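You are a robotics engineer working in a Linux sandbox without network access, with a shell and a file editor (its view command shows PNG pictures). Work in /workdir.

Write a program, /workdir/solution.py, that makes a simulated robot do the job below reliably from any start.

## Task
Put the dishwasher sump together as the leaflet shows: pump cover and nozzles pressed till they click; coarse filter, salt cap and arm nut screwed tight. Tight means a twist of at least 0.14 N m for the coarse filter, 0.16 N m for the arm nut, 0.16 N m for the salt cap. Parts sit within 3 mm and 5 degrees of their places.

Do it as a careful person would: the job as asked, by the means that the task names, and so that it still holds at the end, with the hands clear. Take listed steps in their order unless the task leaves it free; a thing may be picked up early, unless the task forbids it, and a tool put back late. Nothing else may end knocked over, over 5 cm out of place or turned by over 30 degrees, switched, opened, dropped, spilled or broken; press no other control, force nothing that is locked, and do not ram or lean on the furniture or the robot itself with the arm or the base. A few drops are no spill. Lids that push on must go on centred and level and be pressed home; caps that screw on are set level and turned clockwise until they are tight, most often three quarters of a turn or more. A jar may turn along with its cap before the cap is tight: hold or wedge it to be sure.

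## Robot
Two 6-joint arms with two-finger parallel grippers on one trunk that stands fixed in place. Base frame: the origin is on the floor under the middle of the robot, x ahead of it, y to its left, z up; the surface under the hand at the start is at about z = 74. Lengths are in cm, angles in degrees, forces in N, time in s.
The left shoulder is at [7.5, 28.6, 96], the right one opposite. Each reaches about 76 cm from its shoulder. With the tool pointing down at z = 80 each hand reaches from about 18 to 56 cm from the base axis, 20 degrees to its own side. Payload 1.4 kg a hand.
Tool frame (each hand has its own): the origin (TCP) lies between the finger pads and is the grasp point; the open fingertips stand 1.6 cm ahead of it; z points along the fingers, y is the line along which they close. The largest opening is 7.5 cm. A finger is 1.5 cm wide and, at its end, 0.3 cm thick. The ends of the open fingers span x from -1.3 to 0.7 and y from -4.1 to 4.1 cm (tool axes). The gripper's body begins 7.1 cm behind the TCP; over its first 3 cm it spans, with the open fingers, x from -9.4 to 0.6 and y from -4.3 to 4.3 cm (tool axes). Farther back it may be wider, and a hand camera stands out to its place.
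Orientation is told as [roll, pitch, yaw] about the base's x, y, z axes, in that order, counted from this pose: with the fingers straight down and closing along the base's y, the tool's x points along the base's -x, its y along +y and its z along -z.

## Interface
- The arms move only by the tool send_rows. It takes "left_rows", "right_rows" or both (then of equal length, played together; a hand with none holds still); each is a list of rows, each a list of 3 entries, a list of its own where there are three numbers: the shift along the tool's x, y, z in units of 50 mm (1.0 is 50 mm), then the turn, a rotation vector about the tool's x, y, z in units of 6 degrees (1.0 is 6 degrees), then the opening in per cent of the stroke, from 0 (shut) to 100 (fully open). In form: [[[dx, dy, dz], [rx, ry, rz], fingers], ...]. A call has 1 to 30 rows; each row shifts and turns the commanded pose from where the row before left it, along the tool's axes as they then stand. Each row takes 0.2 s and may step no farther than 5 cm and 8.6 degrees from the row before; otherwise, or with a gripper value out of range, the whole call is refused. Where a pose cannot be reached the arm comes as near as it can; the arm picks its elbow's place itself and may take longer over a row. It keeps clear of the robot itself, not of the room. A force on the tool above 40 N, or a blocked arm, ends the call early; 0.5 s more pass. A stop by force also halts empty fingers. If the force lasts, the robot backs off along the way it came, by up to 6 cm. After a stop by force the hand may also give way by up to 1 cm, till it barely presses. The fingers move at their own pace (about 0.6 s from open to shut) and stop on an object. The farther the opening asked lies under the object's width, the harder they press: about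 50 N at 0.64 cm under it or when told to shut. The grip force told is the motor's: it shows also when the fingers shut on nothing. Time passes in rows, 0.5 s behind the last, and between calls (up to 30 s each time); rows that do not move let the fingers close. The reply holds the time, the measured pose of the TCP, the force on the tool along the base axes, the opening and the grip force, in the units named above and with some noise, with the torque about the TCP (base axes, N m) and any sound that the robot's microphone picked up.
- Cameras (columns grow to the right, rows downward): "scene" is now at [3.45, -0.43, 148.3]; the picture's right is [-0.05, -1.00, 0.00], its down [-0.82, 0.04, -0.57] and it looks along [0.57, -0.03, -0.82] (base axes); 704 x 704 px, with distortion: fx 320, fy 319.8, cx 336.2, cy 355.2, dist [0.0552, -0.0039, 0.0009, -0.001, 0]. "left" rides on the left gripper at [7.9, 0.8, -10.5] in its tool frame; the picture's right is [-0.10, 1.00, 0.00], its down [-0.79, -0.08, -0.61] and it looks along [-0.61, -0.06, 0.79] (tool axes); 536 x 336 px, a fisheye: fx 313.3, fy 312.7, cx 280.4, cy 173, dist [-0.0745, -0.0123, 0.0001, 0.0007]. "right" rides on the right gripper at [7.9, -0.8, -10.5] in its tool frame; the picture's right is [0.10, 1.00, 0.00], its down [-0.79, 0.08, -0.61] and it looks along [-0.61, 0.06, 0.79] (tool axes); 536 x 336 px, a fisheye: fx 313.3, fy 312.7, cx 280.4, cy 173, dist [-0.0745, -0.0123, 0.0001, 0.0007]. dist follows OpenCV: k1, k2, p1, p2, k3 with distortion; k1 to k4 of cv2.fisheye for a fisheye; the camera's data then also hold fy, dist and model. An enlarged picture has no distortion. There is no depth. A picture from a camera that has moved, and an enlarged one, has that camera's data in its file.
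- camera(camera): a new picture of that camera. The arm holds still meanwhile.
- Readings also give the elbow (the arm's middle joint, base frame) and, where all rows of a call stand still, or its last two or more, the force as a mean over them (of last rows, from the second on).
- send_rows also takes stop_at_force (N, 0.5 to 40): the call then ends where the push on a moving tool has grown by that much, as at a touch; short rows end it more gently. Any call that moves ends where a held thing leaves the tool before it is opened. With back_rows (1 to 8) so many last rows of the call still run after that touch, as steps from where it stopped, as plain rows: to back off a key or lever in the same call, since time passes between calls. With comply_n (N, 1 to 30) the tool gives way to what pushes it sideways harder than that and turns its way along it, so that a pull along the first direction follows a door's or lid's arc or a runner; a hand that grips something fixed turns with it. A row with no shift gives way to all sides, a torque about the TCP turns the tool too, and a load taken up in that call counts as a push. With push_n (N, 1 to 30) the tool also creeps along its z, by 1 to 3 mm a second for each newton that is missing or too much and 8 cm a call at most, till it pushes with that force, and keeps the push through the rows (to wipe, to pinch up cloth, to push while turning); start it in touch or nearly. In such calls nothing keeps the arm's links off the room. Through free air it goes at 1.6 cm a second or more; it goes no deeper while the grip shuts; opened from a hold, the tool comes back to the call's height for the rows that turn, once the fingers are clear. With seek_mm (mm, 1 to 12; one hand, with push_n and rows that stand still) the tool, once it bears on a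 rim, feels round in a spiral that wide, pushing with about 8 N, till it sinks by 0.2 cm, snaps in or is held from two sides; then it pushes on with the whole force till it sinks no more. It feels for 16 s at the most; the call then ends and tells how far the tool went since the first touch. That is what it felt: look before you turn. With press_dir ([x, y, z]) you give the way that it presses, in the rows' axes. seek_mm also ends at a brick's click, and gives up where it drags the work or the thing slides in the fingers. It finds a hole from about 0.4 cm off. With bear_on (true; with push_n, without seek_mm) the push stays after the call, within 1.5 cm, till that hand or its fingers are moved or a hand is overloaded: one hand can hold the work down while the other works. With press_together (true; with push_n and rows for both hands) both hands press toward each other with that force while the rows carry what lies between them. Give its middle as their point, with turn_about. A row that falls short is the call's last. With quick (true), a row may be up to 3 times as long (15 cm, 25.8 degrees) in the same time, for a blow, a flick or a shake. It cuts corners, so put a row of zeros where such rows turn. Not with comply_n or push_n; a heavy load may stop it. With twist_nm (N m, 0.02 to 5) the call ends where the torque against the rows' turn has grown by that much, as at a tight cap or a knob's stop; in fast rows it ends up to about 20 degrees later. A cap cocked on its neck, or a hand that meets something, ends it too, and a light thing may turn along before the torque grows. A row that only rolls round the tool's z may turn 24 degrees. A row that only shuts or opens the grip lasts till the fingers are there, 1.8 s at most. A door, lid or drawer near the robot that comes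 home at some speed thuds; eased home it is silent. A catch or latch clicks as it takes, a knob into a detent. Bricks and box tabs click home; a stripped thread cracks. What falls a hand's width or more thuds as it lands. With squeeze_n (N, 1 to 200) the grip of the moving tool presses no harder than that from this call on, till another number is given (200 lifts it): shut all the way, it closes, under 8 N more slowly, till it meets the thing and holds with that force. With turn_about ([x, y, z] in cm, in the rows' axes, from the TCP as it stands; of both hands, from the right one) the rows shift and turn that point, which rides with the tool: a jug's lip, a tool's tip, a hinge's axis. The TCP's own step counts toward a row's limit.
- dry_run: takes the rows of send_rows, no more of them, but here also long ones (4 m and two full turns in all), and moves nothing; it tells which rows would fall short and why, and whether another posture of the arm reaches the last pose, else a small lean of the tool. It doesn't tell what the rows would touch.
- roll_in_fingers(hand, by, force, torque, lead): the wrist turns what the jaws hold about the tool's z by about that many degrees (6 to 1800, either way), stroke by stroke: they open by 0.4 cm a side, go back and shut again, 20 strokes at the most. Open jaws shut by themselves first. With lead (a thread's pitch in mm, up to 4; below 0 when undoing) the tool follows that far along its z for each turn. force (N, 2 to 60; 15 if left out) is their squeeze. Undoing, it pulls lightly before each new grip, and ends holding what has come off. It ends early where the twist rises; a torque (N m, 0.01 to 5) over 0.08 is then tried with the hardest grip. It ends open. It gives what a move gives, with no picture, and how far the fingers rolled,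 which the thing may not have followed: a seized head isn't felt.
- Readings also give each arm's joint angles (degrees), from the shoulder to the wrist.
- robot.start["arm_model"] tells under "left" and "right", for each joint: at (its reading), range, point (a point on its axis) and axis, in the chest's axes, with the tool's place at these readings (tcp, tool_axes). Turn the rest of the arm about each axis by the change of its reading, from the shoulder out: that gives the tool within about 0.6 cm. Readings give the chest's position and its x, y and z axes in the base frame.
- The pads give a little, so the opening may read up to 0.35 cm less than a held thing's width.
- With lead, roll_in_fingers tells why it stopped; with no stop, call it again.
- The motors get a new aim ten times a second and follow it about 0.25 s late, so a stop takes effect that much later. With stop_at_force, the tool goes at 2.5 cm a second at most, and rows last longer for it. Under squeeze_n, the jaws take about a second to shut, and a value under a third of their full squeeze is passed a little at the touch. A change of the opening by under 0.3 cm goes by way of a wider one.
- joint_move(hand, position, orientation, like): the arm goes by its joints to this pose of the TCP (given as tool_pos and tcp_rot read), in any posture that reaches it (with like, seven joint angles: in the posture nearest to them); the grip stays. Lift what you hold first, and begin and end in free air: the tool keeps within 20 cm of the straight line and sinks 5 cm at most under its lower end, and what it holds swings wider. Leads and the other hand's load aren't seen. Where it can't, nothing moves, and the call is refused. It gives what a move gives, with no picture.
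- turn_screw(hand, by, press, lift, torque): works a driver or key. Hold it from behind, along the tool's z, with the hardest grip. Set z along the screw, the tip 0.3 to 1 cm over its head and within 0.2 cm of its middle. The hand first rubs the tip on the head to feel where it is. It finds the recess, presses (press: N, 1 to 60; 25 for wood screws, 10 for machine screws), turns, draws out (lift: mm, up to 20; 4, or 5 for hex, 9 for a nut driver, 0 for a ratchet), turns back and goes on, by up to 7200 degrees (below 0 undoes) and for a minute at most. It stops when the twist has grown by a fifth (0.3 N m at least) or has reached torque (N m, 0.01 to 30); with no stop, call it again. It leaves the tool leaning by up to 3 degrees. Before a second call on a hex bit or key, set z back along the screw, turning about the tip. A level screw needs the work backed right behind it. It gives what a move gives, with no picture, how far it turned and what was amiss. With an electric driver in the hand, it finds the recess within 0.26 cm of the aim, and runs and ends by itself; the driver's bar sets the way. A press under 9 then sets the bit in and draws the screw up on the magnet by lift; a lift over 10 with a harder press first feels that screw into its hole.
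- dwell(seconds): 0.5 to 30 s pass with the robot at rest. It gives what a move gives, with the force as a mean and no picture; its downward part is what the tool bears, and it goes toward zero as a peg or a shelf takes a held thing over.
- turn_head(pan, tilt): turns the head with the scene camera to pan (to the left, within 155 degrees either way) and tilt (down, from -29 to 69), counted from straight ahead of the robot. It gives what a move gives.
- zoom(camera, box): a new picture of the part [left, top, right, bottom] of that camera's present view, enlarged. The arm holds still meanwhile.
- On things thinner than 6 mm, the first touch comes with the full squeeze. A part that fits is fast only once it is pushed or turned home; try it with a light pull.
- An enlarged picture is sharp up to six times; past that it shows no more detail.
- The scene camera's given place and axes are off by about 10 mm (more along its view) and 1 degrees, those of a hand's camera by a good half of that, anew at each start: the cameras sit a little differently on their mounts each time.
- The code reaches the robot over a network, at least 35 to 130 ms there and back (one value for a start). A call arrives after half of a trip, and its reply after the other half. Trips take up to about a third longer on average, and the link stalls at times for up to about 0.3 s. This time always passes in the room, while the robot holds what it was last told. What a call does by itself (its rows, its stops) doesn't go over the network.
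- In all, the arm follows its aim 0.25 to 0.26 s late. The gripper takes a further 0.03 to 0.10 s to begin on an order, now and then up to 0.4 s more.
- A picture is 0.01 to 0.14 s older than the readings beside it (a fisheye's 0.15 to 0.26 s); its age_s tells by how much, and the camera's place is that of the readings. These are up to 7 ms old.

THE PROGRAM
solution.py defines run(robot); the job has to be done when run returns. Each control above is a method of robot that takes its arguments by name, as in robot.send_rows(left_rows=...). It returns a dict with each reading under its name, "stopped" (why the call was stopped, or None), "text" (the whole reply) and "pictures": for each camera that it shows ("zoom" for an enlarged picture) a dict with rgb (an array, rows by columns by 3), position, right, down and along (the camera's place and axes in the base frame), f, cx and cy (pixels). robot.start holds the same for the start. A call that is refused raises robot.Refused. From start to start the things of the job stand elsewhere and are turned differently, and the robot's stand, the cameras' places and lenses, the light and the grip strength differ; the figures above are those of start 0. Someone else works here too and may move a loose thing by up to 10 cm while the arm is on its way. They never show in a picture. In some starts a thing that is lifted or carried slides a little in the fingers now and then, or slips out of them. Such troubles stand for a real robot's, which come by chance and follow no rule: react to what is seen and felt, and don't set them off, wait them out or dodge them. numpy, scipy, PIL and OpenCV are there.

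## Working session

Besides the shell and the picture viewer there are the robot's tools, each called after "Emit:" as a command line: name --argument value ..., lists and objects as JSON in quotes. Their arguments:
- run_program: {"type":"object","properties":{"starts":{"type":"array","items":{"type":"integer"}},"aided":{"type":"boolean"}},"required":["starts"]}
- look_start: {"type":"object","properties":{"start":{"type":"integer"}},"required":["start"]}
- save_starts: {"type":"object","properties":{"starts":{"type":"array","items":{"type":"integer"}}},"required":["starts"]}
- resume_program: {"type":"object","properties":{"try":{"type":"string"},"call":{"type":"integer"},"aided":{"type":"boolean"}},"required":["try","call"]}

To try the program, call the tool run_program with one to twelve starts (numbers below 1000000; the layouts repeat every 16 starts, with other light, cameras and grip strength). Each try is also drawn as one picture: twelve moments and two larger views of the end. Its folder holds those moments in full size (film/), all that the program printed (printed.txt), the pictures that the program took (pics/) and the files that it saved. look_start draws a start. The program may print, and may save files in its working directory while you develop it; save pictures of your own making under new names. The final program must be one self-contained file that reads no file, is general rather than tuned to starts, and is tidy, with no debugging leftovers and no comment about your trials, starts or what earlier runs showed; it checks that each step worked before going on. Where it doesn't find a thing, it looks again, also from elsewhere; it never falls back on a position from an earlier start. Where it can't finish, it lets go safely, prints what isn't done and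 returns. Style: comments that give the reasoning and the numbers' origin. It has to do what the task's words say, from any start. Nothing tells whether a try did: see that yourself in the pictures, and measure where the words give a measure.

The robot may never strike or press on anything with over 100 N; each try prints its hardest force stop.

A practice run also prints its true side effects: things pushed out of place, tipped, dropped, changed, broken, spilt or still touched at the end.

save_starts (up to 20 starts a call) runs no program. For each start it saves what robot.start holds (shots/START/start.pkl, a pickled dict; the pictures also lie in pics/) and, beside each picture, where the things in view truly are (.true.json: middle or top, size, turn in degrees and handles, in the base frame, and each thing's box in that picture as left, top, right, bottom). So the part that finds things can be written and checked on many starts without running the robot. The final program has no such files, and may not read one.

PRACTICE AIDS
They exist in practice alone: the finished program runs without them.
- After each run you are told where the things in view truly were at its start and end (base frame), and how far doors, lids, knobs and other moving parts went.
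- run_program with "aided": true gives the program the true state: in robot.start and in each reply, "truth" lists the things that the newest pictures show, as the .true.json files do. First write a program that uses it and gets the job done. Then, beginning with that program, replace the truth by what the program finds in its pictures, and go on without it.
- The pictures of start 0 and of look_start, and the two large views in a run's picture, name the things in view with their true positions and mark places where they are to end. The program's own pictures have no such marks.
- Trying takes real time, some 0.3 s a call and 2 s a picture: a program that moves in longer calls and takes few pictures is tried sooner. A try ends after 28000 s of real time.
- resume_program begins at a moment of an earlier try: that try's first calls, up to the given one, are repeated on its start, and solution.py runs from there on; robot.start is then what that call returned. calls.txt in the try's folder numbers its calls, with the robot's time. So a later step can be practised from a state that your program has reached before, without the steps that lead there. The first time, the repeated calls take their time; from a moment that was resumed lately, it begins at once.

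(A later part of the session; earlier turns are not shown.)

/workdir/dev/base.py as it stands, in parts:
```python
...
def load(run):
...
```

Emit:
run_program --starts '[2000,2001,2002,2003,2004,2005,2006,2007]'

```text
start 2000: the program ran to its end; ended at 1733 s after 968 calls; force stops 0; side effects: none; picture: runs/033_start2000/film.png
truly, at the start (base frame, cm): pump impeller middle [50.5, -33.1, 76.3], turned -122.0 degrees; valve ball middle [42.4, -45.9, 76.0], turned -32.0 degrees; flat sieve middle [38.6, 21.3, 76.0], turned -75.0 degrees; fine filter middle [61.1, 14.2, 77.0], turned -69.0 degrees; thrust ring middle [47.6, -37.7, 75.7], turned -122.0 degrees; nozzle arm middle [61.9, -36.5, 75.0], turned -97.0 degrees; pump cover middle [54.2, 32.6, 75.5], turned -100.0 degrees; coarse filter middle [69.3, 22.9, 77.6], turned -91.0 degrees; arm nut middle [44.9, -42.1, 76.0], turned -122.0 degrees; yellow nozzle middle [39.8, -37.8, 75.6], turned -122.0 degrees; green nozzle middle [45.2, -29.4, 75.6], turned -122.0 degrees; green nozzle middle [37.2, -42.0, 75.6], turned -122.0 degrees; yellow nozzle middle [42.5, -33.6, 75.6], turned -122.0 degrees; salt cap middle [69.5, -41.3, 74.9], turned -96.0 degrees; peg board middle [44.6, -37.8, 74.9], turned -122.0 degrees; sieve rest middle [38.3, 22.5, 74.7], turned -75.0 degrees
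truly, at the end (base frame, cm): pump impeller middle [51.2, 1.8, 76.2], turned -81.0 degrees; valve ball middle [45.4, 2.5, 76.5], turned 6.0 degrees; flat sieve middle [49.0, -3.9, 79.8], turned -90.0 degrees; fine filter middle [48.6, -4.5, 78.4], turned -90.0 degrees; thrust ring middle [50.8, -10.8, 83.4], turned -82.0 degrees; nozzle arm middle [50.8, -10.8, 84.8], turned -91.0 degrees; pump cover middle [51.2, 1.8, 77.3], turned -90.0 degrees; coarse filter middle [48.5, -4.5, 79.7], turned 80.0 degrees; arm nut middle [50.8, -10.8, 86.7], turned -43.0 degrees; yellow nozzle middle [50.9, -2.3, 85.4], turned -86.0 degrees; green nozzle middle [50.9, -6.0, 85.4], turned -97.0 degrees; green nozzle middle [50.7, -15.6, 85.4], turned -82.0 degrees; yellow nozzle middle [50.7, -19.3, 85.4], turned -115.0 degrees; salt cap middle [45.0, -17.8, 80.2], turned 153.0 degrees; marker ball middle [42.0, 55.0, 76.5], turned -90.0 degrees; brass thumb nut middle [44.5, 49.5, 75.7], turned -90.0 degrees
The sump is put together.

start 2001: the program ran to its end; ended at 1675 s after 921 calls; force stops 0; side effects: none; picture: runs/033_start2001/film.png
truly, at the start (base frame, cm): pump impeller middle [38.2, -27.7, 76.3], turned -54.0 degrees; valve ball middle [47.1, -40.0, 76.0], turned 36.0 degrees; flat sieve middle [39.1, 18.4, 76.0], turned -80.0 degrees; fine filter middle [56.9, 11.4, 77.0], turned -103.0 degrees; thrust ring middle [41.3, -32.1, 75.7], turned -54.0 degrees; nozzle arm middle [60.3, -36.1, 75.0], turned -68.0 degrees; pump cover middle [60.2, 35.3, 75.5], turned -88.0 degrees; coarse filter middle [56.9, 19.6, 77.6], turned -60.0 degrees; arm nut middle [44.4, -36.3, 76.0], turned -54.0 degrees; yellow nozzle middle [38.6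, -39.4, 75.6], turned -54.0 degrees; green nozzle middle [32.7, -31.3, 75.6], turned -54.0 degrees; green nozzle middle [41.5, -43.4, 75.6], turned -54.0 degrees; yellow nozzle middle [35.7, -35.3, 75.6], turned -54.0 degrees; salt cap middle [69.7, -50.4, 74.9], turned -90.0 degrees; sieve rest middle [38.8, 19.7, 74.7], turned -80.0 degrees; brass thumb nut middle [44.5, 49.5, 75.7], turned -90.0 degrees
truly, at the end (base frame, cm): pump impeller middle [51.2, 1.8, 76.2], turned -2.0 degrees; valve ball middle [45.4, 2.5, 76.5], turned 51.0 degrees; flat sieve middle [49.0, -4.0, 79.8], turned -90.0 degrees; fine filter middle [48.5, -4.6, 78.4], turned -113.0 degrees; thrust ring middle [50.8, -10.8, 83.4], turned -33.0 degrees; nozzle arm middle [50.8, -10.8, 84.8], turned -90.0 degrees; pump cover middle [51.2, 1.8, 77.3], turned -92.0 degrees; coarse filter middle [48.5, -4.5, 79.7], turned 80.0 degrees; arm nut middle [50.8, -10.8, 86.7], turned 5.0 degrees; yellow nozzle middle [50.8, -2.3, 85.4], turned -6.0 degrees; green nozzle middle [50.8, -15.6, 85.4], turned -46.0 degrees; green nozzle middle [50.8, -6.0, 85.4], turned -16.0 degrees; yellow nozzle middle [50.8, -19.3, 85.4], turned -34.0 degrees; salt cap middle [45.0, -17.8, 80.2], turned 170.0 degrees; marker ball middle [42.0, 55.0, 76.5], turned -90.0 degrees; brass thumb nut middle [44.5, 49.5, 75.7], turned -90.0 degrees
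The sump is put together.

start 2002: the program ran to its end; ended at 1644 s after 903 calls; force stops 0; side effects: none; picture: runs/033_start2002/film.png
truly, at the start (base frame, cm): pump impeller middle [43.2, -28.7, 76.3], turned -79.0 degrees; valve ball middle [46.2, -43.6, 76.0], turned 11.0 degrees; flat sieve middle [38.2, 21.5, 76.0], turned -74.0 degrees; fine filter middle [59.8, 13.2, 77.0], turned -102.0 degrees; thrust ring middle [44.2, -34.0, 75.7], turned -79.0 degrees; nozzle arm middle [62.8, -28.2, 75.0], turned -83.0 degrees; pump cover middle [65.8, 32.4, 75.5], turned -64.0 degrees; coarse filter middle [54.9, 24.0, 77.6], turned -107.0 degrees; arm nut middle [45.3, -39.1, 76.0], turned -79.0 degrees; yellow nozzle middle [38.7, -39.5, 75.6], turned -79.0 degrees; green nozzle middle [36.7, -29.7, 75.6], turned -79.0 degrees; green nozzle middle [39.7, -44.4, 75.6], turned -79.0 degrees; yellow nozzle middle [37.7, -34.6, 75.6], turned -79.0 degrees; salt cap middle [63.0, -54.1, 74.9], turned -65.0 degrees; sieve rest middle [37.9, 22.7, 74.7], turned -74.0 degrees; peg board middle [42.1, -36.2, 74.9], turned -79.0 degrees
truly, at the end (base frame, cm): pump impeller middle [51.2, 1.8, 76.2], turned -35.0 degrees; valve ball middle [45.4, 2.5, 76.5], turned 53.0 degrees; flat sieve middle [49.0, -4.0, 79.8], turned -90.0 degrees; fine filter middle [48.6, -4.5, 78.4], turned -132.0 degrees; thrust ring middle [50.8, -10.8, 83.4], turned -54.0 degrees; nozzle arm middle [50.8, -10.8, 84.8], turned -89.0 degrees; coarse filter middle [48.5, -4.5, 79.7], turned 80.0 degrees; arm nut middle [50.8, -10.8, 86.7], turned -20.0 degrees; yellow nozzle middle [50.7, -2.3, 85.4], turned -32.0 degrees; green nozzle middle [50.9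, -15.6, 85.4], turned -61.0 degrees; green nozzle middle [50.7, -6.0, 85.4], turned -31.0 degrees; yellow nozzle middle [51.0, -19.3, 85.4], turned -59.0 degrees; salt cap middle [45.0, -17.8, 80.2], turned -176.0 degrees; marker ball middle [42.0, 55.0, 76.5], turned -90.0 degrees; peg board middle [42.1, -36.2, 74.9], turned -79.0 degrees; brass thumb nut middle [44.5, 49.5, 75.7], turned -90.0 degrees
Setback: the coarse filter is not where it was.
The sump is put together.

start 2003: the program ran to its end; ended at 24 s after 26 calls; force stops 0; side effects: none; picture: runs/033_start2003/film.png
truly, at the start (base frame, cm): pump impeller middle [38.3, -30.4, 76.3], turned -84.0 degrees; valve ball middle [39.8, -45.5, 76.0], turned 6.0 degrees; flat sieve middle [38.2, 20.3, 76.0], turned -104.0 degrees; fine filter middle [60.7, 15.3, 77.0], turned -93.0 degrees; thrust ring middle [38.8, -35.8, 75.7], turned -84.0 degrees; nozzle arm middle [64.8, -34.7, 75.0], turned -86.0 degrees; pump cover middle [73.0, 21.4, 75.5], turned -105.0 degrees; coarse filter middle [56.6, 23.4, 77.6], turned -72.0 degrees; arm nut middle [39.3, -40.9, 76.0], turned -84.0 degrees; yellow nozzle middle [32.8, -40.7, 75.6], turned -84.0 degrees; green nozzle middle [31.8, -30.7, 75.6], turned -84.0 degrees; green nozzle middle [33.3, -45.7, 75.6], turned -84.0 degrees; yellow nozzle middle [32.3, -35.7, 75.6], turned -84.0 degrees; salt cap middle [66.6, -51.8, 74.9], turned -72.0 degrees; sieve rest middle [38.5, 21.5, 74.7], turned -104.0 degrees; peg board middle [36.5, -37.8, 74.9], turned -84.0 degrees
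truly, at the end (base frame, cm): pump impeller middle [38.3, -30.4, 76.3], turned -84.0 degrees; valve ball middle [39.8, -45.5, 76.0], turned 6.0 degrees; flat sieve middle [38.2, 20.3, 76.0], turned -104.0 degrees; fine filter middle [60.7, 15.3, 77.0], turned -93.0 degrees; thrust ring middle [38.8, -35.8, 75.7], turned -84.0 degrees; nozzle arm middle [64.8, -34.7, 75.0], turned -86.0 degrees; pump cover middle [73.0, 21.4, 75.5], turned -105.0 degrees; coarse filter middle [56.6, 23.4, 77.6], turned -72.0 degrees; arm nut middle [39.3, -40.9, 76.0], turned -84.0 degrees; yellow nozzle middle [32.8, -40.7, 75.6], turned -84.0 degrees; green nozzle middle [31.8, -30.7, 75.6], turned -84.0 degrees; green nozzle middle [33.3, -45.7, 75.6], turned -84.0 degrees; yellow nozzle middle [32.3, -35.7, 75.6], turned -84.0 degrees; salt cap middle [66.6, -51.8, 74.9], turned -72.0 degrees; peg board middle [36.5, -37.8, 74.9], turned -84.0 degrees; marker ball middle [42.0, 55.0, 76.5], turned -90.0 degrees
Setback: no such method.
Setback: no such method.
Setback: no such method.
Setback: no such method.
Setback: no such method.
Setback: no such method.
Setback: no such method.
Setback: no such method.
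Not done: finding the sump, valve ball, pump impeller, pump cover, flat sieve, fine filter, coarse filter, salt cap, thrust ring, nozzle arm, arm nut, green nozzle 1, green nozzle 2, yellow nozzle 1, yellow nozzle 2, laying the nozzle arm along the sump

start 2004: the program ran to its end; ended at 1696 s after 936 calls; force stops 0; side effects: none; picture: runs/033_start2004/film.png
truly, at the start (base frame, cm): pump impeller middle [42.5, -31.7, 76.3], turned -90.0 degrees; valve ball middle [42.4, -46.9, 76.0], turned 0.0 degrees; flat sieve middle [37.3, 24.5, 76.0], turned -101.0 degrees; fine filter middle [61.3, 12.1, 77.0], turned -90.0 degrees; thrust ring middle [42.5, -37.1, 75.7], turned -90.0 degrees; nozzle arm middle [60.9, -32.0, 75.0], turned -118.0 degrees; pump cover middle [58.4, 25.0, 75.5], turned -103.0 degrees; coarse filter middle [50.7, 13.7, 77.6], turned -110.0 degrees; arm nut middle [42.4, -42.3, 76.0], turned -90.0 degrees; yellow nozzle middle [35.9, -41.3, 75.6], turned -90.0 degrees; green nozzle middle [36.0, -31.3, 75.6], turned -90.0 degrees; green nozzle middle [35.9, -46.3, 75.6], turned -90.0 degrees; yellow nozzle middle [36.0, -36.3, 75.6], turned -90.0 degrees; salt cap middle [67.2, -49.1, 74.9], turned -68.0 degrees; peg board middle [39.9, -38.9, 74.9], turned -90.0 degrees; sieve rest middle [37.6, 25.7, 74.7], turned -101.0 degrees
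truly, at the end (base frame, cm): pump impeller middle [51.2, 1.8, 76.2], turned -50.0 degrees; valve ball middle [45.4, 2.5, 76.5], turned 24.0 degrees; flat sieve middle [49.0, -4.1, 79.8], turned -90.0 degrees; fine filter middle [48.6, -4.5, 78.4], turned -110.0 degrees; thrust ring middle [50.8, -10.8, 83.4], turned -57.0 degrees; nozzle arm middle [50.8, -10.8, 84.8], turned -90.0 degrees; coarse filter middle [48.5, -4.5, 79.7], turned 80.0 degrees; arm nut middle [50.8, -10.8, 86.7], turned -20.0 degrees; yellow nozzle middle [50.8, -19.3, 85.4], turned -62.0 degrees; green nozzle middle [50.8, -6.0, 85.4], turned -62.0 degrees; green nozzle middle [50.8, -15.6, 85.4], turned -46.0 degrees; yellow nozzle middle [50.7, -2.3, 85.4], turned -71.0 degrees; salt cap middle [45.0, -17.8, 80.2], turned 175.0 degrees; peg board middle [39.9, -38.8, 74.9], turned -90.0 degrees; marker ball middle [42.0, 55.0, 76.5], turned -90.0 degrees; brass thumb nut middle [44.5, 49.5, 75.7], turned -90.0 degrees
Setback: the salt cap is not where it was.
The sump is put together.

start 2005: the program ran to its end; ended at 1784 s after 963 calls; force stops 0; side effects: none; picture: runs/033_start2005/film.png
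truly, at the start (base frame, cm): pump impeller middle [42.2, -33.9, 76.3], turned -57.0 degrees; valve ball middle [50.5, -46.6, 76.0], turned 33.0 degrees; flat sieve middle [39.5, 25.2, 76.0], turned -58.0 degrees; fine filter middle [56.8, 11.6, 77.0], turned -102.0 degrees; thrust ring middle [45.2, -38.4, 75.7], turned -57.0 degrees; nozzle arm middle [59.9, -36.6, 75.0], turned -92.0 degrees; pump cover middle [74.9, 29.5, 75.5], turned -105.0 degrees; coarse filter middle [70.5, 15.8, 77.6], turned -114.0 degrees; arm nut middle [48.0, -42.8, 76.0], turned -57.0 degrees; yellow nozzle middle [42.0, -45.5, 75.6], turned -57.0 degrees; green nozzle middle [36.6, -37.1, 75.6], turned -57.0 degrees; green nozzle middle [44.8, -49.7, 75.6], turned -57.0 degrees; yellow nozzle middle [39.3, -41.3, 75.6], turned -57.0 degrees; salt cap middle [67.5, -49.0, 74.9], turned -124.0 degrees; sieve rest middle [38.8, 26.2, 74.7], turned -58.0 degrees; peg board middle [44.0, -41.3, 74.9], turned -57.0 degrees
truly, at the end (base frame, cm): pump impeller middle [51.2, 1.8, 76.2], turned -20.0 degrees; valve ball middle [45.4, 2.5, 76.5], turned 61.0 degrees; flat sieve middle [49.0, -4.0, 79.8], turned -90.0 degrees; fine filter middle [48.5, -4.5, 78.4], turned -121.0 degrees; thrust ring middle [50.8, -10.8, 83.4], turned -18.0 degrees; nozzle arm middle [50.8, -10.8, 84.8], turned -90.0 degrees; coarse filter middle [48.5, -4.5, 79.7], turned 81.0 degrees; arm nut middle [50.8, -10.8, 86.7], turned 13.0 degrees; yellow nozzle middle [50.8, -19.3, 85.4], turned -28.0 degrees; green nozzle middle [50.8, -15.6, 85.4], turned -29.0 degrees; green nozzle middle [50.8, -6.0, 85.4], turned -10.0 degrees; yellow nozzle middle [50.8, -2.3, 85.4], turned -9.0 degrees; salt cap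 middle [45.0, -17.8, 80.2], turned 115.0 degrees; marker ball middle [42.0, 55.0, 76.5], turned -90.0 degrees; brass thumb nut middle [44.5, 49.5, 75.7], turned -90.0 degrees; peg board middle [44.0, -41.2, 74.9], turned -57.0 degrees
The sump is put together.

start 2006: the program ran to its end; ended at 1692 s after 892 calls; force stops 0; side effects: none; picture: runs/033_start2006/film.png
truly, at the start (base frame, cm): pump impeller middle [40.8, -30.0, 76.3], turned -92.0 degrees; valve ball middle [40.2, -45.2, 76.0], turned -2.0 degrees; flat sieve middle [34.9, 10.5, 76.0], turned -107.0 degrees; fine filter middle [61.8, 12.8, 77.0], turned -58.0 degrees; thrust ring middle [40.6, -35.4, 75.7], turned -92.0 degrees; nozzle arm middle [56.3, -35.6, 75.0], turned -123.0 degrees; pump cover middle [59.2, 21.7, 75.5], turned -86.0 degrees; coarse filter middle [51.2, 19.1, 77.6], turned -51.0 degrees; arm nut middle [40.4, -40.6, 76.0], turned -92.0 degrees; yellow nozzle middle [33.9, -39.4, 75.6], turned -92.0 degrees; green nozzle middle [34.3, -29.4, 75.6], turned -92.0 degrees; green nozzle middle [33.7, -44.4, 75.6], turned -92.0 degrees; yellow nozzle middle [34.1, -34.4, 75.6], turned -92.0 degrees; salt cap middle [63.5, -54.0, 74.9], turned -82.0 degrees; peg board middle [38.0, -37.1, 74.9], turned -92.0 degrees; brass thumb nut middle [44.5, 49.5, 75.7], turned -90.0 degrees
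truly, at the end (base frame, cm): pump impeller middle [51.2, 1.8, 76.2], turned -53.0 degrees; valve ball middle [45.4, 2.5, 76.5], turned 41.0 degrees; flat sieve middle [49.0, -4.0, 79.8], turned -91.0 degrees; fine filter middle [48.5, -4.6, 78.4], turned -79.0 degrees; thrust ring middle [50.8, -10.8, 83.4], turned -53.0 degrees; nozzle arm middle [50.8, -10.8, 84.8], turned -90.0 degrees; coarse filter middle [48.5, -4.5, 79.7], turned 115.0 degrees; arm nut middle [50.8, -10.8, 86.7], turned -14.0 degrees; yellow nozzle middle [50.8, -19.3, 85.4], turned -64.0 degrees; green nozzle middle [50.8, -6.0, 85.4], turned -84.0 degrees; green nozzle middle [50.8, -15.6, 85.4], turned -44.0 degrees; yellow nozzle middle [50.8, -2.3, 85.4], turned -116.0 degrees; salt cap middle [45.0, -17.8, 80.2], turned 168.0 degrees; peg board middle [37.9, -37.0, 74.9], turned -92.0 degrees; marker ball middle [42.0, 55.0, 76.5], turned -90.0 degrees; brass thumb nut middle [44.5, 49.5, 75.7], turned -90.0 degrees
The sump is put together.

start 2007: the program ran to its end; ended at 1762 s after 931 calls; force stops 0; side effects: none; picture: runs/033_start2007/film.png
truly, at the start (base frame, cm): pump impeller middle [44.4, -32.5, 76.3], turned -101.0 degrees; valve ball middle [41.5, -47.5, 76.0], turned -11.0 degrees; flat sieve middle [41.9, 24.2, 76.0], turned -98.0 degrees; fine filter middle [64.7, 9.9, 77.0], turned -61.0 degrees; thrust ring middle [43.4, -37.8, 75.7], turned -101.0 degrees; nozzle arm middle [62.3, -32.5, 75.0], turned -98.0 degrees; pump cover middle [59.8, 31.8, 75.5], turned -108.0 degrees; coarse filter middle [56.4, 23.1, 77.6], turned -126.0 degrees; arm nut middle [42.4, -42.9, 76.0], turned -101.0 degrees; yellow nozzle middle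 [36.2, -40.8, 75.6], turned -101.0 degrees; green nozzle middle [38.1, -31.0, 75.6], turned -101.0 degrees; green nozzle middle [35.2, -45.7, 75.6], turned -101.0 degrees; yellow nozzle middle [37.1, -35.9, 75.6], turned -101.0 degrees; salt cap middle [65.0, -50.3, 74.9], turned -100.0 degrees; sieve rest middle [42.0, 25.5, 74.7], turned -98.0 degrees; brass thumb nut middle [44.5, 49.5, 75.7], turned -90.0 degrees
truly, at the end (base frame, cm): pump impeller middle [51.2, 1.8, 76.2], turned -73.0 degrees; valve ball middle [45.4, 2.5, 76.5], turned 35.0 degrees; flat sieve middle [48.9, -4.0, 79.8], turned -90.0 degrees; fine filter middle [48.5, -4.5, 78.4], turned -82.0 degrees; thrust ring middle [50.8, -10.8, 83.4], turned -71.0 degrees; nozzle arm middle [50.8, -10.8, 84.8], turned -89.0 degrees; pump cover middle [51.2, 1.8, 77.3], turned -92.0 degrees; coarse filter middle [48.5, -4.5, 79.7], turned 80.0 degrees; arm nut middle [50.8, -10.8, 86.7], turned -32.0 degrees; yellow nozzle middle [50.9, -19.3, 85.4], turned -73.0 degrees; green nozzle middle [50.8, -6.0, 85.4], turned -74.0 degrees; green nozzle middle [50.9, -15.6, 85.4], turned -65.0 degrees; yellow nozzle middle [50.7, -2.3, 85.4], turned -52.0 degrees; salt cap middle [45.0, -17.8, 80.2], turned 150.0 degrees; peg board middle [40.5, -39.1, 74.9], turned -101.0 degrees; marker ball middle [42.0, 55.0, 76.5], turned -90.0 degrees
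The sump is put together.
```

```bash
cd /workdir; cat runs/033_start2003/calls.txt | cut -c1-220; echo; head -16 runs/033_start2002/calls.txt | cut -c1-200; ls runs/033_start2003 runs/033_start2003/pics; grep -n "robot\.[a-zA-Z_]*" -o solution.py | cut -d: -f2 | sort | uniq -c
```

```text
1 5.2 s send_rows
2 5.3 s zoom
3 11.7 s send_rows
4 11.8 s zoom
5 12.6 s zoom
6 13.5 s zoom
7 14.2 s zoom
8 15.0 s zoom
9 15.9 s zoom
10 16.7 s zoom
11 17.5 s zoom
12 18.3 s zoom
13 19.1 s zoom
14 20.0 s zoom
15 20.9 s zoom
16 21.6 s zoom
17 22.5 s zoom
18 23.3 s zoom

1 6.7 s send_rows
2 7.5 s send_rows
3 7.6 s zoom
4 14.6 s send_rows
5 14.7 s zoom
6 16.5 s turn_head
7 16.6 s camera
8 16.7 s zoom
9 23.4 s zoom
10 24.2 s zoom
11 25.9 s zoom
12 26.0 s zoom
13 45.5 s send_rows
14 45.6 s zoom
15 47.2 s zoom
16 49.6 s send_rows
runs/033_start2003:
calls.txt
film
film.png
pics
printed.txt
solution.py

runs/033_start2003/pics:
000_left.json
000_left.png
000_right.json
000_right.png
000_scene.json
000_scene.png
003_zoom.json
003_zoom.png
006_zoom.json
006_zoom.png
007_zoom.json
007_zoom.png
008_zoom.json
008_zoom.png
009_zoom.json
009_zoom.png
010_zoom.json
010_zoom.png
011_zoom.json
011_zoom.png
012_zoom.json
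012_zoom.png
014_zoom.json
014_zoom.png
015_zoom.json
015_zoom.png
016_zoom.json
016_zoom.png
017_zoom.json
017_zoom.png
018_zoom.json
018_zoom.png
019_zoom.json
019_zoom.png
020_zoom.json
020_zoom.png
022_zoom.json
022_zoom.png
      1 robot.
      2 robot.Refused
      1 robot.camera
      1 robot.dwell
      1 robot.joint_move
      1 robot.send_rows
      2 robot.start
      1 robot.turn_head
      1 robot.zoom
```

```bash
cd /workdir && cat runs/033_start2003/pics/000_scene.json; echo; cat runs/033_start2002/pics/000_scene.json; echo; cat runs/033_start2003/pics/000_left.json; echo; for d in runs/*/pics/000_scene.json shots/*/pics/000_scene.json; do python - "$d" <<'E'
import json,sys
d=json.load(open(sys.argv[1])); print(sys.argv[1].split('/')[1].split('start')[-1], [round(x,1) for x in d['position']], [round(x,2) for x in d['along']], round(d.get('f',0)), d.get('model'), d.get('width'))
E
done | sort -n -u
```

```text
{"position": [-21.27, -143.14, 140.82], "right": [0.8712, -0.491, 0.0], "down": [-0.1733, -0.3075, -0.9356], "along": [0.4594, 0.8151, -0.353], "f": 969.2, "cx": 336.2, "cy": 355.2, "fy": 968.5, "dist": [0.0552, -0.0039, 0.0009, -0.001, 0], "model": "radial", "age_s": 0.034}
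{"position": [2.86, -0.65, 147.71], "right": [-0.0873, -0.9962, 0.0], "down": [-0.8583, 0.0753, -0.5077], "along": [0.5057, -0.0443, -0.8615], "f": 363.1, "cx": 336.2, "cy": 355.2, "fy": 362.9, "dist": [0.0552, -0.0039, 0.0009, -0.001, 0], "model": "radial", "age_s": 0.014}
{"position": [22.54, 30.96, 111.77], "right": [0.0959, 0.9954, -0.0038], "down": [0.7823, -0.073, 0.6186], "along": [0.6155, -0.0623, -0.7857], "f": 313.3, "cx": 280.4, "cy": 173.0, "fy": 312.7, "dist": [-0.0745, -0.0123, 0.0001, 0.0007], "model": "fisheye", "age_s": 0.23}
0 [3.5, -0.4, 148.3] [0.57, -0.03, -0.82] 320 radial None
1 [2.6, -1.1, 147.6] [0.48, -0.07, -0.87] 259 radial None
2 [2.8, -0.7, 147.7] [0.5, -0.05, -0.87] 345 radial None
3 [3.9, -1.1, 148.9] [0.62, -0.08, -0.78] 274 radial None
4 [2.9, -0.7, 147.7] [0.51, -0.05, -0.86] 309 radial None
5 [3.0, -0.5, 147.8] [0.52, -0.03, -0.85] 319 radial None
6 [2.5, -1.5, 147.5] [0.47, -0.1, -0.88] 361 radial None
7 [2.3, -1.2, 147.2] [0.44, -0.08, -0.89] 304 radial None
8 [2.6, -1.5, 147.6] [0.49, -0.1, -0.87] 320 radial None
9 [2.9, -0.9, 147.8] [0.51, -0.06, -0.86] 350 radial None
10 [2.7, -0.7, 147.6] [0.49, -0.05, -0.87] 331 radial None
11 [3.3, -1.5, 148.3] [0.56, -0.11, -0.82] 265 radial None
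12 [2.9, -0.3, 147.7] [0.51, -0.02, -0.86] 346 radial None
13 [2.5, -1.0, 147.4] [0.47, -0.07, -0.88] 301 radial None
14 [2.2, -1.2, 147.2] [0.44, -0.08, -0.89] 323 radial None
15 [3.1, -0.5, 148.0] [0.53, -0.04, -0.84] 364 radial None
16 [2.9, -1.1, 147.8] [0.51, -0.08, -0.86] 262 radial None
18 [2.8, -0.6, 147.6] [0.5, -0.04, -0.87] 336 radial None
19 [3.5, -1.0, 148.4] [0.58, -0.07, -0.81] 353 radial None
20 [2.8, -0.9, 147.7] [0.51, -0.06, -0.86] 346 radial None
21 [3.4, -0.5, 148.3] [0.57, -0.03, -0.82] 363 radial None
22 [2.7, -1.1, 147.7] [0.5, -0.07, -0.87] 258 radial None
23 [2.9, -0.8, 147.8] [0.51, -0.06, -0.86] 349 radial None
24 [2.9, -1.6, 147.9] [0.51, -0.11, -0.85] 317 radial None
25 [3.1, -1.4, 148.1] [0.54, -0.09, -0.84] 266 radial None
26 [2.2, -0.8, 147.2] [0.44, -0.05, -0.9] 364 radial None
27 [2.7, -0.8, 147.6] [0.49, -0.06, -0.87] 353 radial None
28 [2.9, -0.4, 147.7] [0.51, -0.03, -0.86] 297 radial None
29 [1.8, -1.1, 146.8] [0.39, -0.06, -0.92] 318 radial None
33 [2.2, -0.7, 147.2] [0.44, -0.05, -0.9] 362 radial None
42 [3.8, -0.3, 148.7] [0.61, -0.02, -0.79] 265 radial None
43 [2.9, -0.8, 147.7] [0.51, -0.06, -0.86] 275 radial None
46 [2.7, -0.9, 147.6] [0.48, -0.06, -0.87] 276 radial None
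114 [3.7, -1.0, 148.7] [0.61, -0.08, -0.79] 330 radial None
116 [2.1, -0.9, 147.1] [0.42, -0.06, -0.9] 289 radial None
117 [2.4, -0.8, 147.3] [0.46, -0.05, -0.89] 288 radial None
118 [2.4, -1.5, 147.4] [0.46, -0.1, -0.88] 289 radial None
119 [3.0, -0.7, 147.9] [0.52, -0.05, -0.85] 366 radial None
120 [3.0, -1.4, 147.9] [0.52, -0.1, -0.85] 349 radial None
121 [2.9, -0.8, 147.8] [0.51, -0.05, -0.86] 342 radial None
124 [3.2, -0.1, 148.0] [0.54, -0.01, -0.84] 325 radial None
128 [2.9, -0.7, 147.7] [0.51, -0.05, -0.86] 347 radial None
129 [2.0, -0.1, 146.9] [0.41, -0.01, -0.91] 297 radial None
131 [3.3, -1.3, 148.3] [0.56, -0.09, -0.82] 315 radial None
138 [2.7, -0.8, 147.6] [0.49, -0.06, -0.87] 287 radial None
139 [3.0, -0.8, 147.9] [0.52, -0.06, -0.85] 257 radial None
141 [3.1, -0.4, 147.9] [0.53, -0.03, -0.85] 271 radial None
142 [2.2, -0.7, 147.2] [0.44, -0.05, -0.9] 307 radial None
143 [3.6, -0.8, 148.5] [0.59, -0.06, -0.8] 300 radial None
2000 [2.9, -0.7, 147.8] [0.51, -0.05, -0.86] 354 radial None
2001 [3.5, -0.4, 148.4] [0.58, -0.03, -0.81] 331 radial None
2002 [2.9, -0.7, 147.7] [0.51, -0.04, -0.86] 363 radial None
2003 [-21.3, -143.1, 140.8] [0.46, 0.82, -0.35] 969 radial None
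2004 [2.9, -0.5, 147.8] [0.51, -0.03, -0.86] 276 radial None
2005 [2.2, -0.5, 147.2] [0.44, -0.03, -0.9] 274 radial None
2006 [2.4, -1.9, 147.5] [0.47, -0.12, -0.88] 309 radial None
2007 [4.3, -0.5, 149.3] [0.67, -0.04, -0.74] 290 radial None
```

View /workdir/runs/033_start2003/pics/000_scene.png

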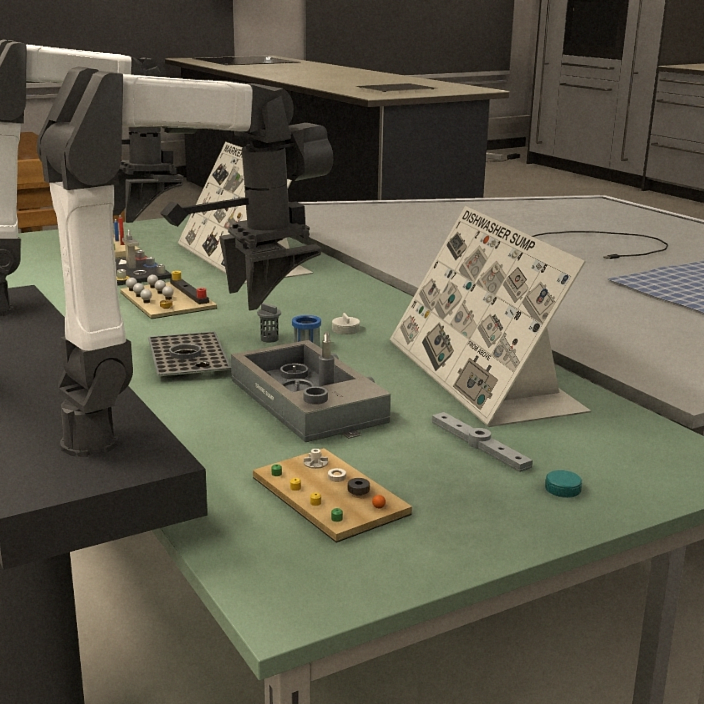

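Emit:
save_starts --starts '[2003,3001,3002,3003,3004,3005,3006,3007,3008,3009,51234,123457,234568,345679,456780,567891,678902,789013,890124,999935]'

```text
shots/2003: start.pkl, pics/000_scene.true.json, pics/000_right.true.json, pics/000_left.true.json
shots/3001: start.pkl, pics/000_scene.true.json, pics/000_right.true.json, pics/000_left.true.json
shots/3002: start.pkl, pics/000_scene.true.json, pics/000_right.true.json, pics/000_left.true.json
shots/3003: start.pkl, pics/000_scene.true.json, pics/000_right.true.json, pics/000_left.true.json
shots/3004: start.pkl, pics/000_scene.true.json, pics/000_right.true.json, pics/000_left.true.json
shots/3005: start.pkl, pics/000_scene.true.json, pics/000_right.true.json, pics/000_left.true.json
shots/3006: start.pkl, pics/000_scene.true.json, pics/000_right.true.json, pics/000_left.true.json
shots/3007: start.pkl, pics/000_scene.true.json, pics/000_right.true.json, pics/000_left.true.json
shots/3008: start.pkl, pics/000_scene.true.json, pics/000_right.true.json, pics/000_left.true.json
shots/3009: start.pkl, pics/000_scene.true.json, pics/000_right.true.json, pics/000_left.true.json
shots/51234: start.pkl, pics/000_scene.true.json, pics/000_right.true.json, pics/000_left.true.json
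shots/123457: start.pkl, pics/000_scene.true.json, pics/000_right.true.json, pics/000_left.true.json
shots/234568: start.pkl, pics/000_scene.true.json, pics/000_right.true.json, pics/000_left.true.json
shots/345679: start.pkl, pics/000_scene.true.json, pics/000_right.true.json, pics/000_left.true.json
shots/456780: start.pkl, pics/000_scene.true.json, pics/000_right.true.json, pics/000_left.true.json
shots/567891: start.pkl, pics/000_scene.true.json, pics/000_right.true.json, pics/000_left.true.json
shots/678902: start.pkl, pics/000_scene.true.json, pics/000_right.true.json, pics/000_left.true.json
shots/789013: start.pkl, pics/000_scene.true.json, pics/000_right.true.json, pics/000_left.true.json
shots/890124: start.pkl, pics/000_scene.true.json, pics/000_right.true.json, pics/000_left.true.json
shots/999935: start.pkl, pics/000_scene.true.json, pics/000_right.true.json, pics/000_left.true.json
```

```bash
cd /workdir; cat > tmp/cams.py <<'E'
import pickle,glob,numpy as np,sys
n=0
for i in sorted(int(p.split('/')[1]) for p in glob.glob('shots/*/start.pkl')):
    s=pickle.load(open(f'shots/{i}/start.pkl','rb')); p=s['pictures']; n+=1
    c=p.get('scene',{})
    if 'head pan, tilt' not in s or len(p)!=3 or sys.argv[1:]:
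        print(i,list(p),np.round(c['position']),np.round(c['along'],2),round(c['f']),c['rgb'].shape,c.get('model'),s.get('head pan, tilt'),s['chest position'],[p[h]['rgb'].shape[:2]+(round(p[h]['f']),) for h in('left','right')])
print(n)
E
python tmp/cams.py all | tail -22; python - <<'E'
import pickle
s=pickle.load(open('/workdir/shots/2003/start.pkl','rb')); print(list(s)); print(s['text'])
E
```

```text
15 ['scene', 'right', 'left'] [  3.  -1. 148.] [ 0.53 -0.04 -0.84] 364 (704, 704, 3) radial [-3.9, 57.6] [-0.01, 0.0, 96.01] [(336, 536, 313), (336, 536, 313)]
2003 ['scene', 'right', 'left'] [ -21. -143.  141.] [ 0.46  0.82 -0.35] 969 (704, 704, 3) radial None [-0.02, -0.01, 96.01] [(336, 536, 313), (336, 536, 313)]
3001 ['scene', 'right', 'left'] [ -14. -150.  140.] [ 0.41  0.85 -0.34] 969 (704, 704, 3) radial None [-0.0, 0.01, 96.02] [(336, 536, 313), (336, 536, 313)]
3002 ['scene', 'right', 'left'] [  2.  -1. 147.] [ 0.4  -0.03 -0.92] 317 (704, 704, 3) radial [-4.9, 66.4] [0.01, -0.01, 96.01] [(336, 536, 313), (336, 536, 313)]
3003 ['scene', 'right', 'left'] [  3.  -0. 148.] [ 0.52 -0.03 -0.85] 289 (704, 704, 3) radial [-3.3, 58.5] [-0.0, -0.02, 96.0] [(336, 536, 313), (336, 536, 313)]
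3004 ['scene', 'right', 'left'] [343. 479. 199.] [-0.48 -0.86 -0.19] 969 (704, 704, 3) radial None [0.01, 0.01, 96.01] [(336, 536, 313), (336, 536, 313)]
3005 ['scene', 'right', 'left'] [  3.  -1. 148.] [ 0.56 -0.08 -0.82] 343 (704, 704, 3) radial [-7.9, 55.4] [-0.02, 0.0, 96.0] [(336, 536, 313), (336, 536, 313)]
3006 ['scene', 'right', 'left'] [  3.  -1. 147.] [ 0.47 -0.06 -0.88] 355 (704, 704, 3) radial [-7.3, 61.8] [0.0, 0.0, 96.0] [(336, 536, 313), (336, 536, 313)]
3007 ['scene', 'right', 'left'] [  4.  -1. 149.] [ 0.65 -0.05 -0.76] 303 (704, 704, 3) radial [-4.8, 49.4] [-0.02, 0.01, 96.0] [(336, 536, 313), (336, 536, 313)]
3008 ['scene', 'right', 'left'] [  3.  -1. 148.] [ 0.49 -0.05 -0.87] 300 (704, 704, 3) radial [-6.1, 60.3] [0.0, -0.01, 95.99] [(336, 536, 313), (336, 536, 313)]
3009 ['scene', 'right', 'left'] [  3.  -1. 147.] [ 0.47 -0.06 -0.88] 355 (704, 704, 3) radial [-6.7, 61.5] [-0.01, 0.01, 96.0] [(336, 536, 313), (336, 536, 313)]
51234 ['scene', 'right', 'left'] [  3.  -1. 148.] [ 0.5  -0.06 -0.86] 267 (704, 704, 3) radial [-7.0, 59.8] [-0.01, -0.0, 95.99] [(336, 536, 313), (336, 536, 313)]
123457 ['scene', 'right', 'left'] [  2.  -1. 147.] [ 0.43 -0.04 -0.9 ] 292 (704, 704, 3) radial [-4.9, 64.6] [0.02, 0.0, 96.0] [(336, 536, 313), (336, 536, 313)]
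234568 ['scene', 'right', 'left'] [  2.  -1. 147.] [ 0.41 -0.09 -0.91] 350 (704, 704, 3) radial [-12.2, 65.1] [-0.0, -0.01, 95.99] [(336, 536, 313), (336, 536, 313)]
345679 ['scene', 'right', 'left'] [  3.  -0. 148.] [ 0.52 -0.02 -0.85] 313 (704, 704, 3) radial [-1.9, 58.5] [-0.0, -0.01, 95.98] [(336, 536, 313), (336, 536, 313)]
456780 ['scene', 'right', 'left'] [322. 453. 169.] [-0.47 -0.87 -0.14] 969 (704, 704, 3) radial None [-0.01, -0.0, 95.99] [(336, 536, 313), (336, 536, 313)]
567891 ['scene', 'right', 'left'] [-103. -157.  218.] [ 0.62  0.58 -0.53] 969 (704, 704, 3) radial None [0.03, 0.01, 95.99] [(336, 536, 313), (336, 536, 313)]
678902 ['scene', 'right', 'left'] [  2.  -2. 147.] [ 0.46 -0.11 -0.88] 325 (704, 704, 3) radial [-13.7, 61.8] [0.0, -0.0, 95.99] [(336, 536, 313), (336, 536, 313)]
789013 ['scene', 'right', 'left'] [  3.  -0. 148.] [ 0.48 -0.03 -0.88] 352 (704, 704, 3) radial [-3.6, 61.2] [0.01, -0.0, 96.01] [(336, 536, 313), (336, 536, 313)]
890124 ['scene', 'right', 'left'] [338. 478. 204.] [-0.47 -0.86 -0.2 ] 969 (704, 704, 3) radial None [0.0, 0.01, 96.01] [(336, 536, 313), (336, 536, 313)]
999935 ['scene', 'right', 'left'] [  4.  -0. 149.] [ 0.6  -0.03 -0.8 ] 320 (704, 704, 3) radial [-3.0, 53.0] [-0.0, -0.0, 95.99] [(336, 536, 313), (336, 536, 313)]
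36
['stopped', 'text', 'time_s', 'left_tool_pos', 'left_tcp_rot', 'left_ft_force', 'left_ft_torque', 'left_gripper_width', 'left_finger_force', 'left_joint angles', 'left_elbow', 'right_tool_pos', 'right_tcp_rot', 'right_ft_force', 'right_ft_torque', 'right_gripper_width', 'right_finger_force', 'right_joint angles', 'right_elbow', 'chest position', 'chest axes', 'pictures', 'arm_model']
time_s: 0.0
left_tool_pos: [30.72, 30.07, 101.42]
left_tcp_rot: [-0.4, -0.4, 0.1]
left_ft_force: [-0.1, 1.4, -0.3]
left_ft_torque: [0.0, -0.04, 0.0]
left_gripper_width: 7.5
left_finger_force: 0.2
left_joint angles: [-0.3, 4.2, 0.0, 92.3, 83.0, 89.6, -0.3]
left_elbow: [10.01, 30.0, 122.31]
right_tool_pos: [29.77, -25.59, 101.57]
right_tcp_rot: [0.2, 0.6, 0.1]
right_ft_force: [1.4, 0.9, -1.5]
right_ft_torque: [-0.03, 0.0, 0.0]
right_gripper_width: 7.5
right_finger_force: 0.0
right_joint angles: [8.7, 3.7, 0.0, 92.8, 84.1, 89.7, 8.6]
right_elbow: [9.7, -29.41, 122.31]
chest position: [-0.02, -0.01, 96.01]
chest axes: [[1.0, 0.0, 0.0], [0.0, 1.0, 0.0], [0.0, 0.0, 1.0]]
```

Emit:
save_starts --starts '[300,501,702,903,1004,1205,1506,1807,10008,20009,30010,40011,60012,70013,80014,90015,100000,200001,300002,400003]'

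```text
shots/300: start.pkl, pics/000_scene.true.json, pics/000_right.true.json, pics/000_left.true.json
shots/501: start.pkl, pics/000_scene.true.json, pics/000_right.true.json, pics/000_left.true.json
shots/702: start.pkl, pics/000_scene.true.json, pics/000_right.true.json, pics/000_left.true.json
shots/903: start.pkl, pics/000_scene.true.json, pics/000_right.true.json, pics/000_left.true.json
shots/1004: start.pkl, pics/000_scene.true.json, pics/000_right.true.json, pics/000_left.true.json
shots/1205: start.pkl, pics/000_scene.true.json, pics/000_right.true.json, pics/000_left.true.json
shots/1506: start.pkl, pics/000_scene.true.json, pics/000_right.true.json, pics/000_left.true.json
shots/1807: start.pkl, pics/000_scene.true.json, pics/000_right.true.json, pics/000_left.true.json
shots/10008: start.pkl, pics/000_scene.true.json, pics/000_right.true.json, pics/000_left.true.json
shots/20009: start.pkl, pics/000_scene.true.json, pics/000_right.true.json, pics/000_left.true.json
shots/30010: start.pkl, pics/000_scene.true.json, pics/000_right.true.json, pics/000_left.true.json
shots/40011: start.pkl, pics/000_scene.true.json, pics/000_right.true.json, pics/000_left.true.json
shots/60012: start.pkl, pics/000_scene.true.json, pics/000_right.true.json, pics/000_left.true.json
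shots/70013: start.pkl, pics/000_scene.true.json, pics/000_right.true.json, pics/000_left.true.json
shots/80014: start.pkl, pics/000_scene.true.json, pics/000_right.true.json, pics/000_left.true.json
shots/90015: start.pkl, pics/000_scene.true.json, pics/000_right.true.json, pics/000_left.true.json
shots/100000: start.pkl, pics/000_scene.true.json, pics/000_right.true.json, pics/000_left.true.json
shots/200001: start.pkl, pics/000_scene.true.json, pics/000_right.true.json, pics/000_left.true.json
shots/300002: start.pkl, pics/000_scene.true.json, pics/000_right.true.json, pics/000_left.true.json
shots/400003: start.pkl, pics/000_scene.true.json, pics/000_right.true.json, pics/000_left.true.json
```

```bash
cd /workdir && python - <<'E'
import cv2,numpy as np
ims=[cv2.imread(f'shots/{i}/pics/000_scene.png') for i in (3001,3004,456780,567891,890124,999935)]
cv2.imwrite('tmp/a.jpg',cv2.resize(np.vstack([np.hstack(ims[:3]),np.hstack(ims[3:])]),None,fx=.85,fy=.85,interpolation=cv2.INTER_AREA))
E
```

```text
(no output)
```

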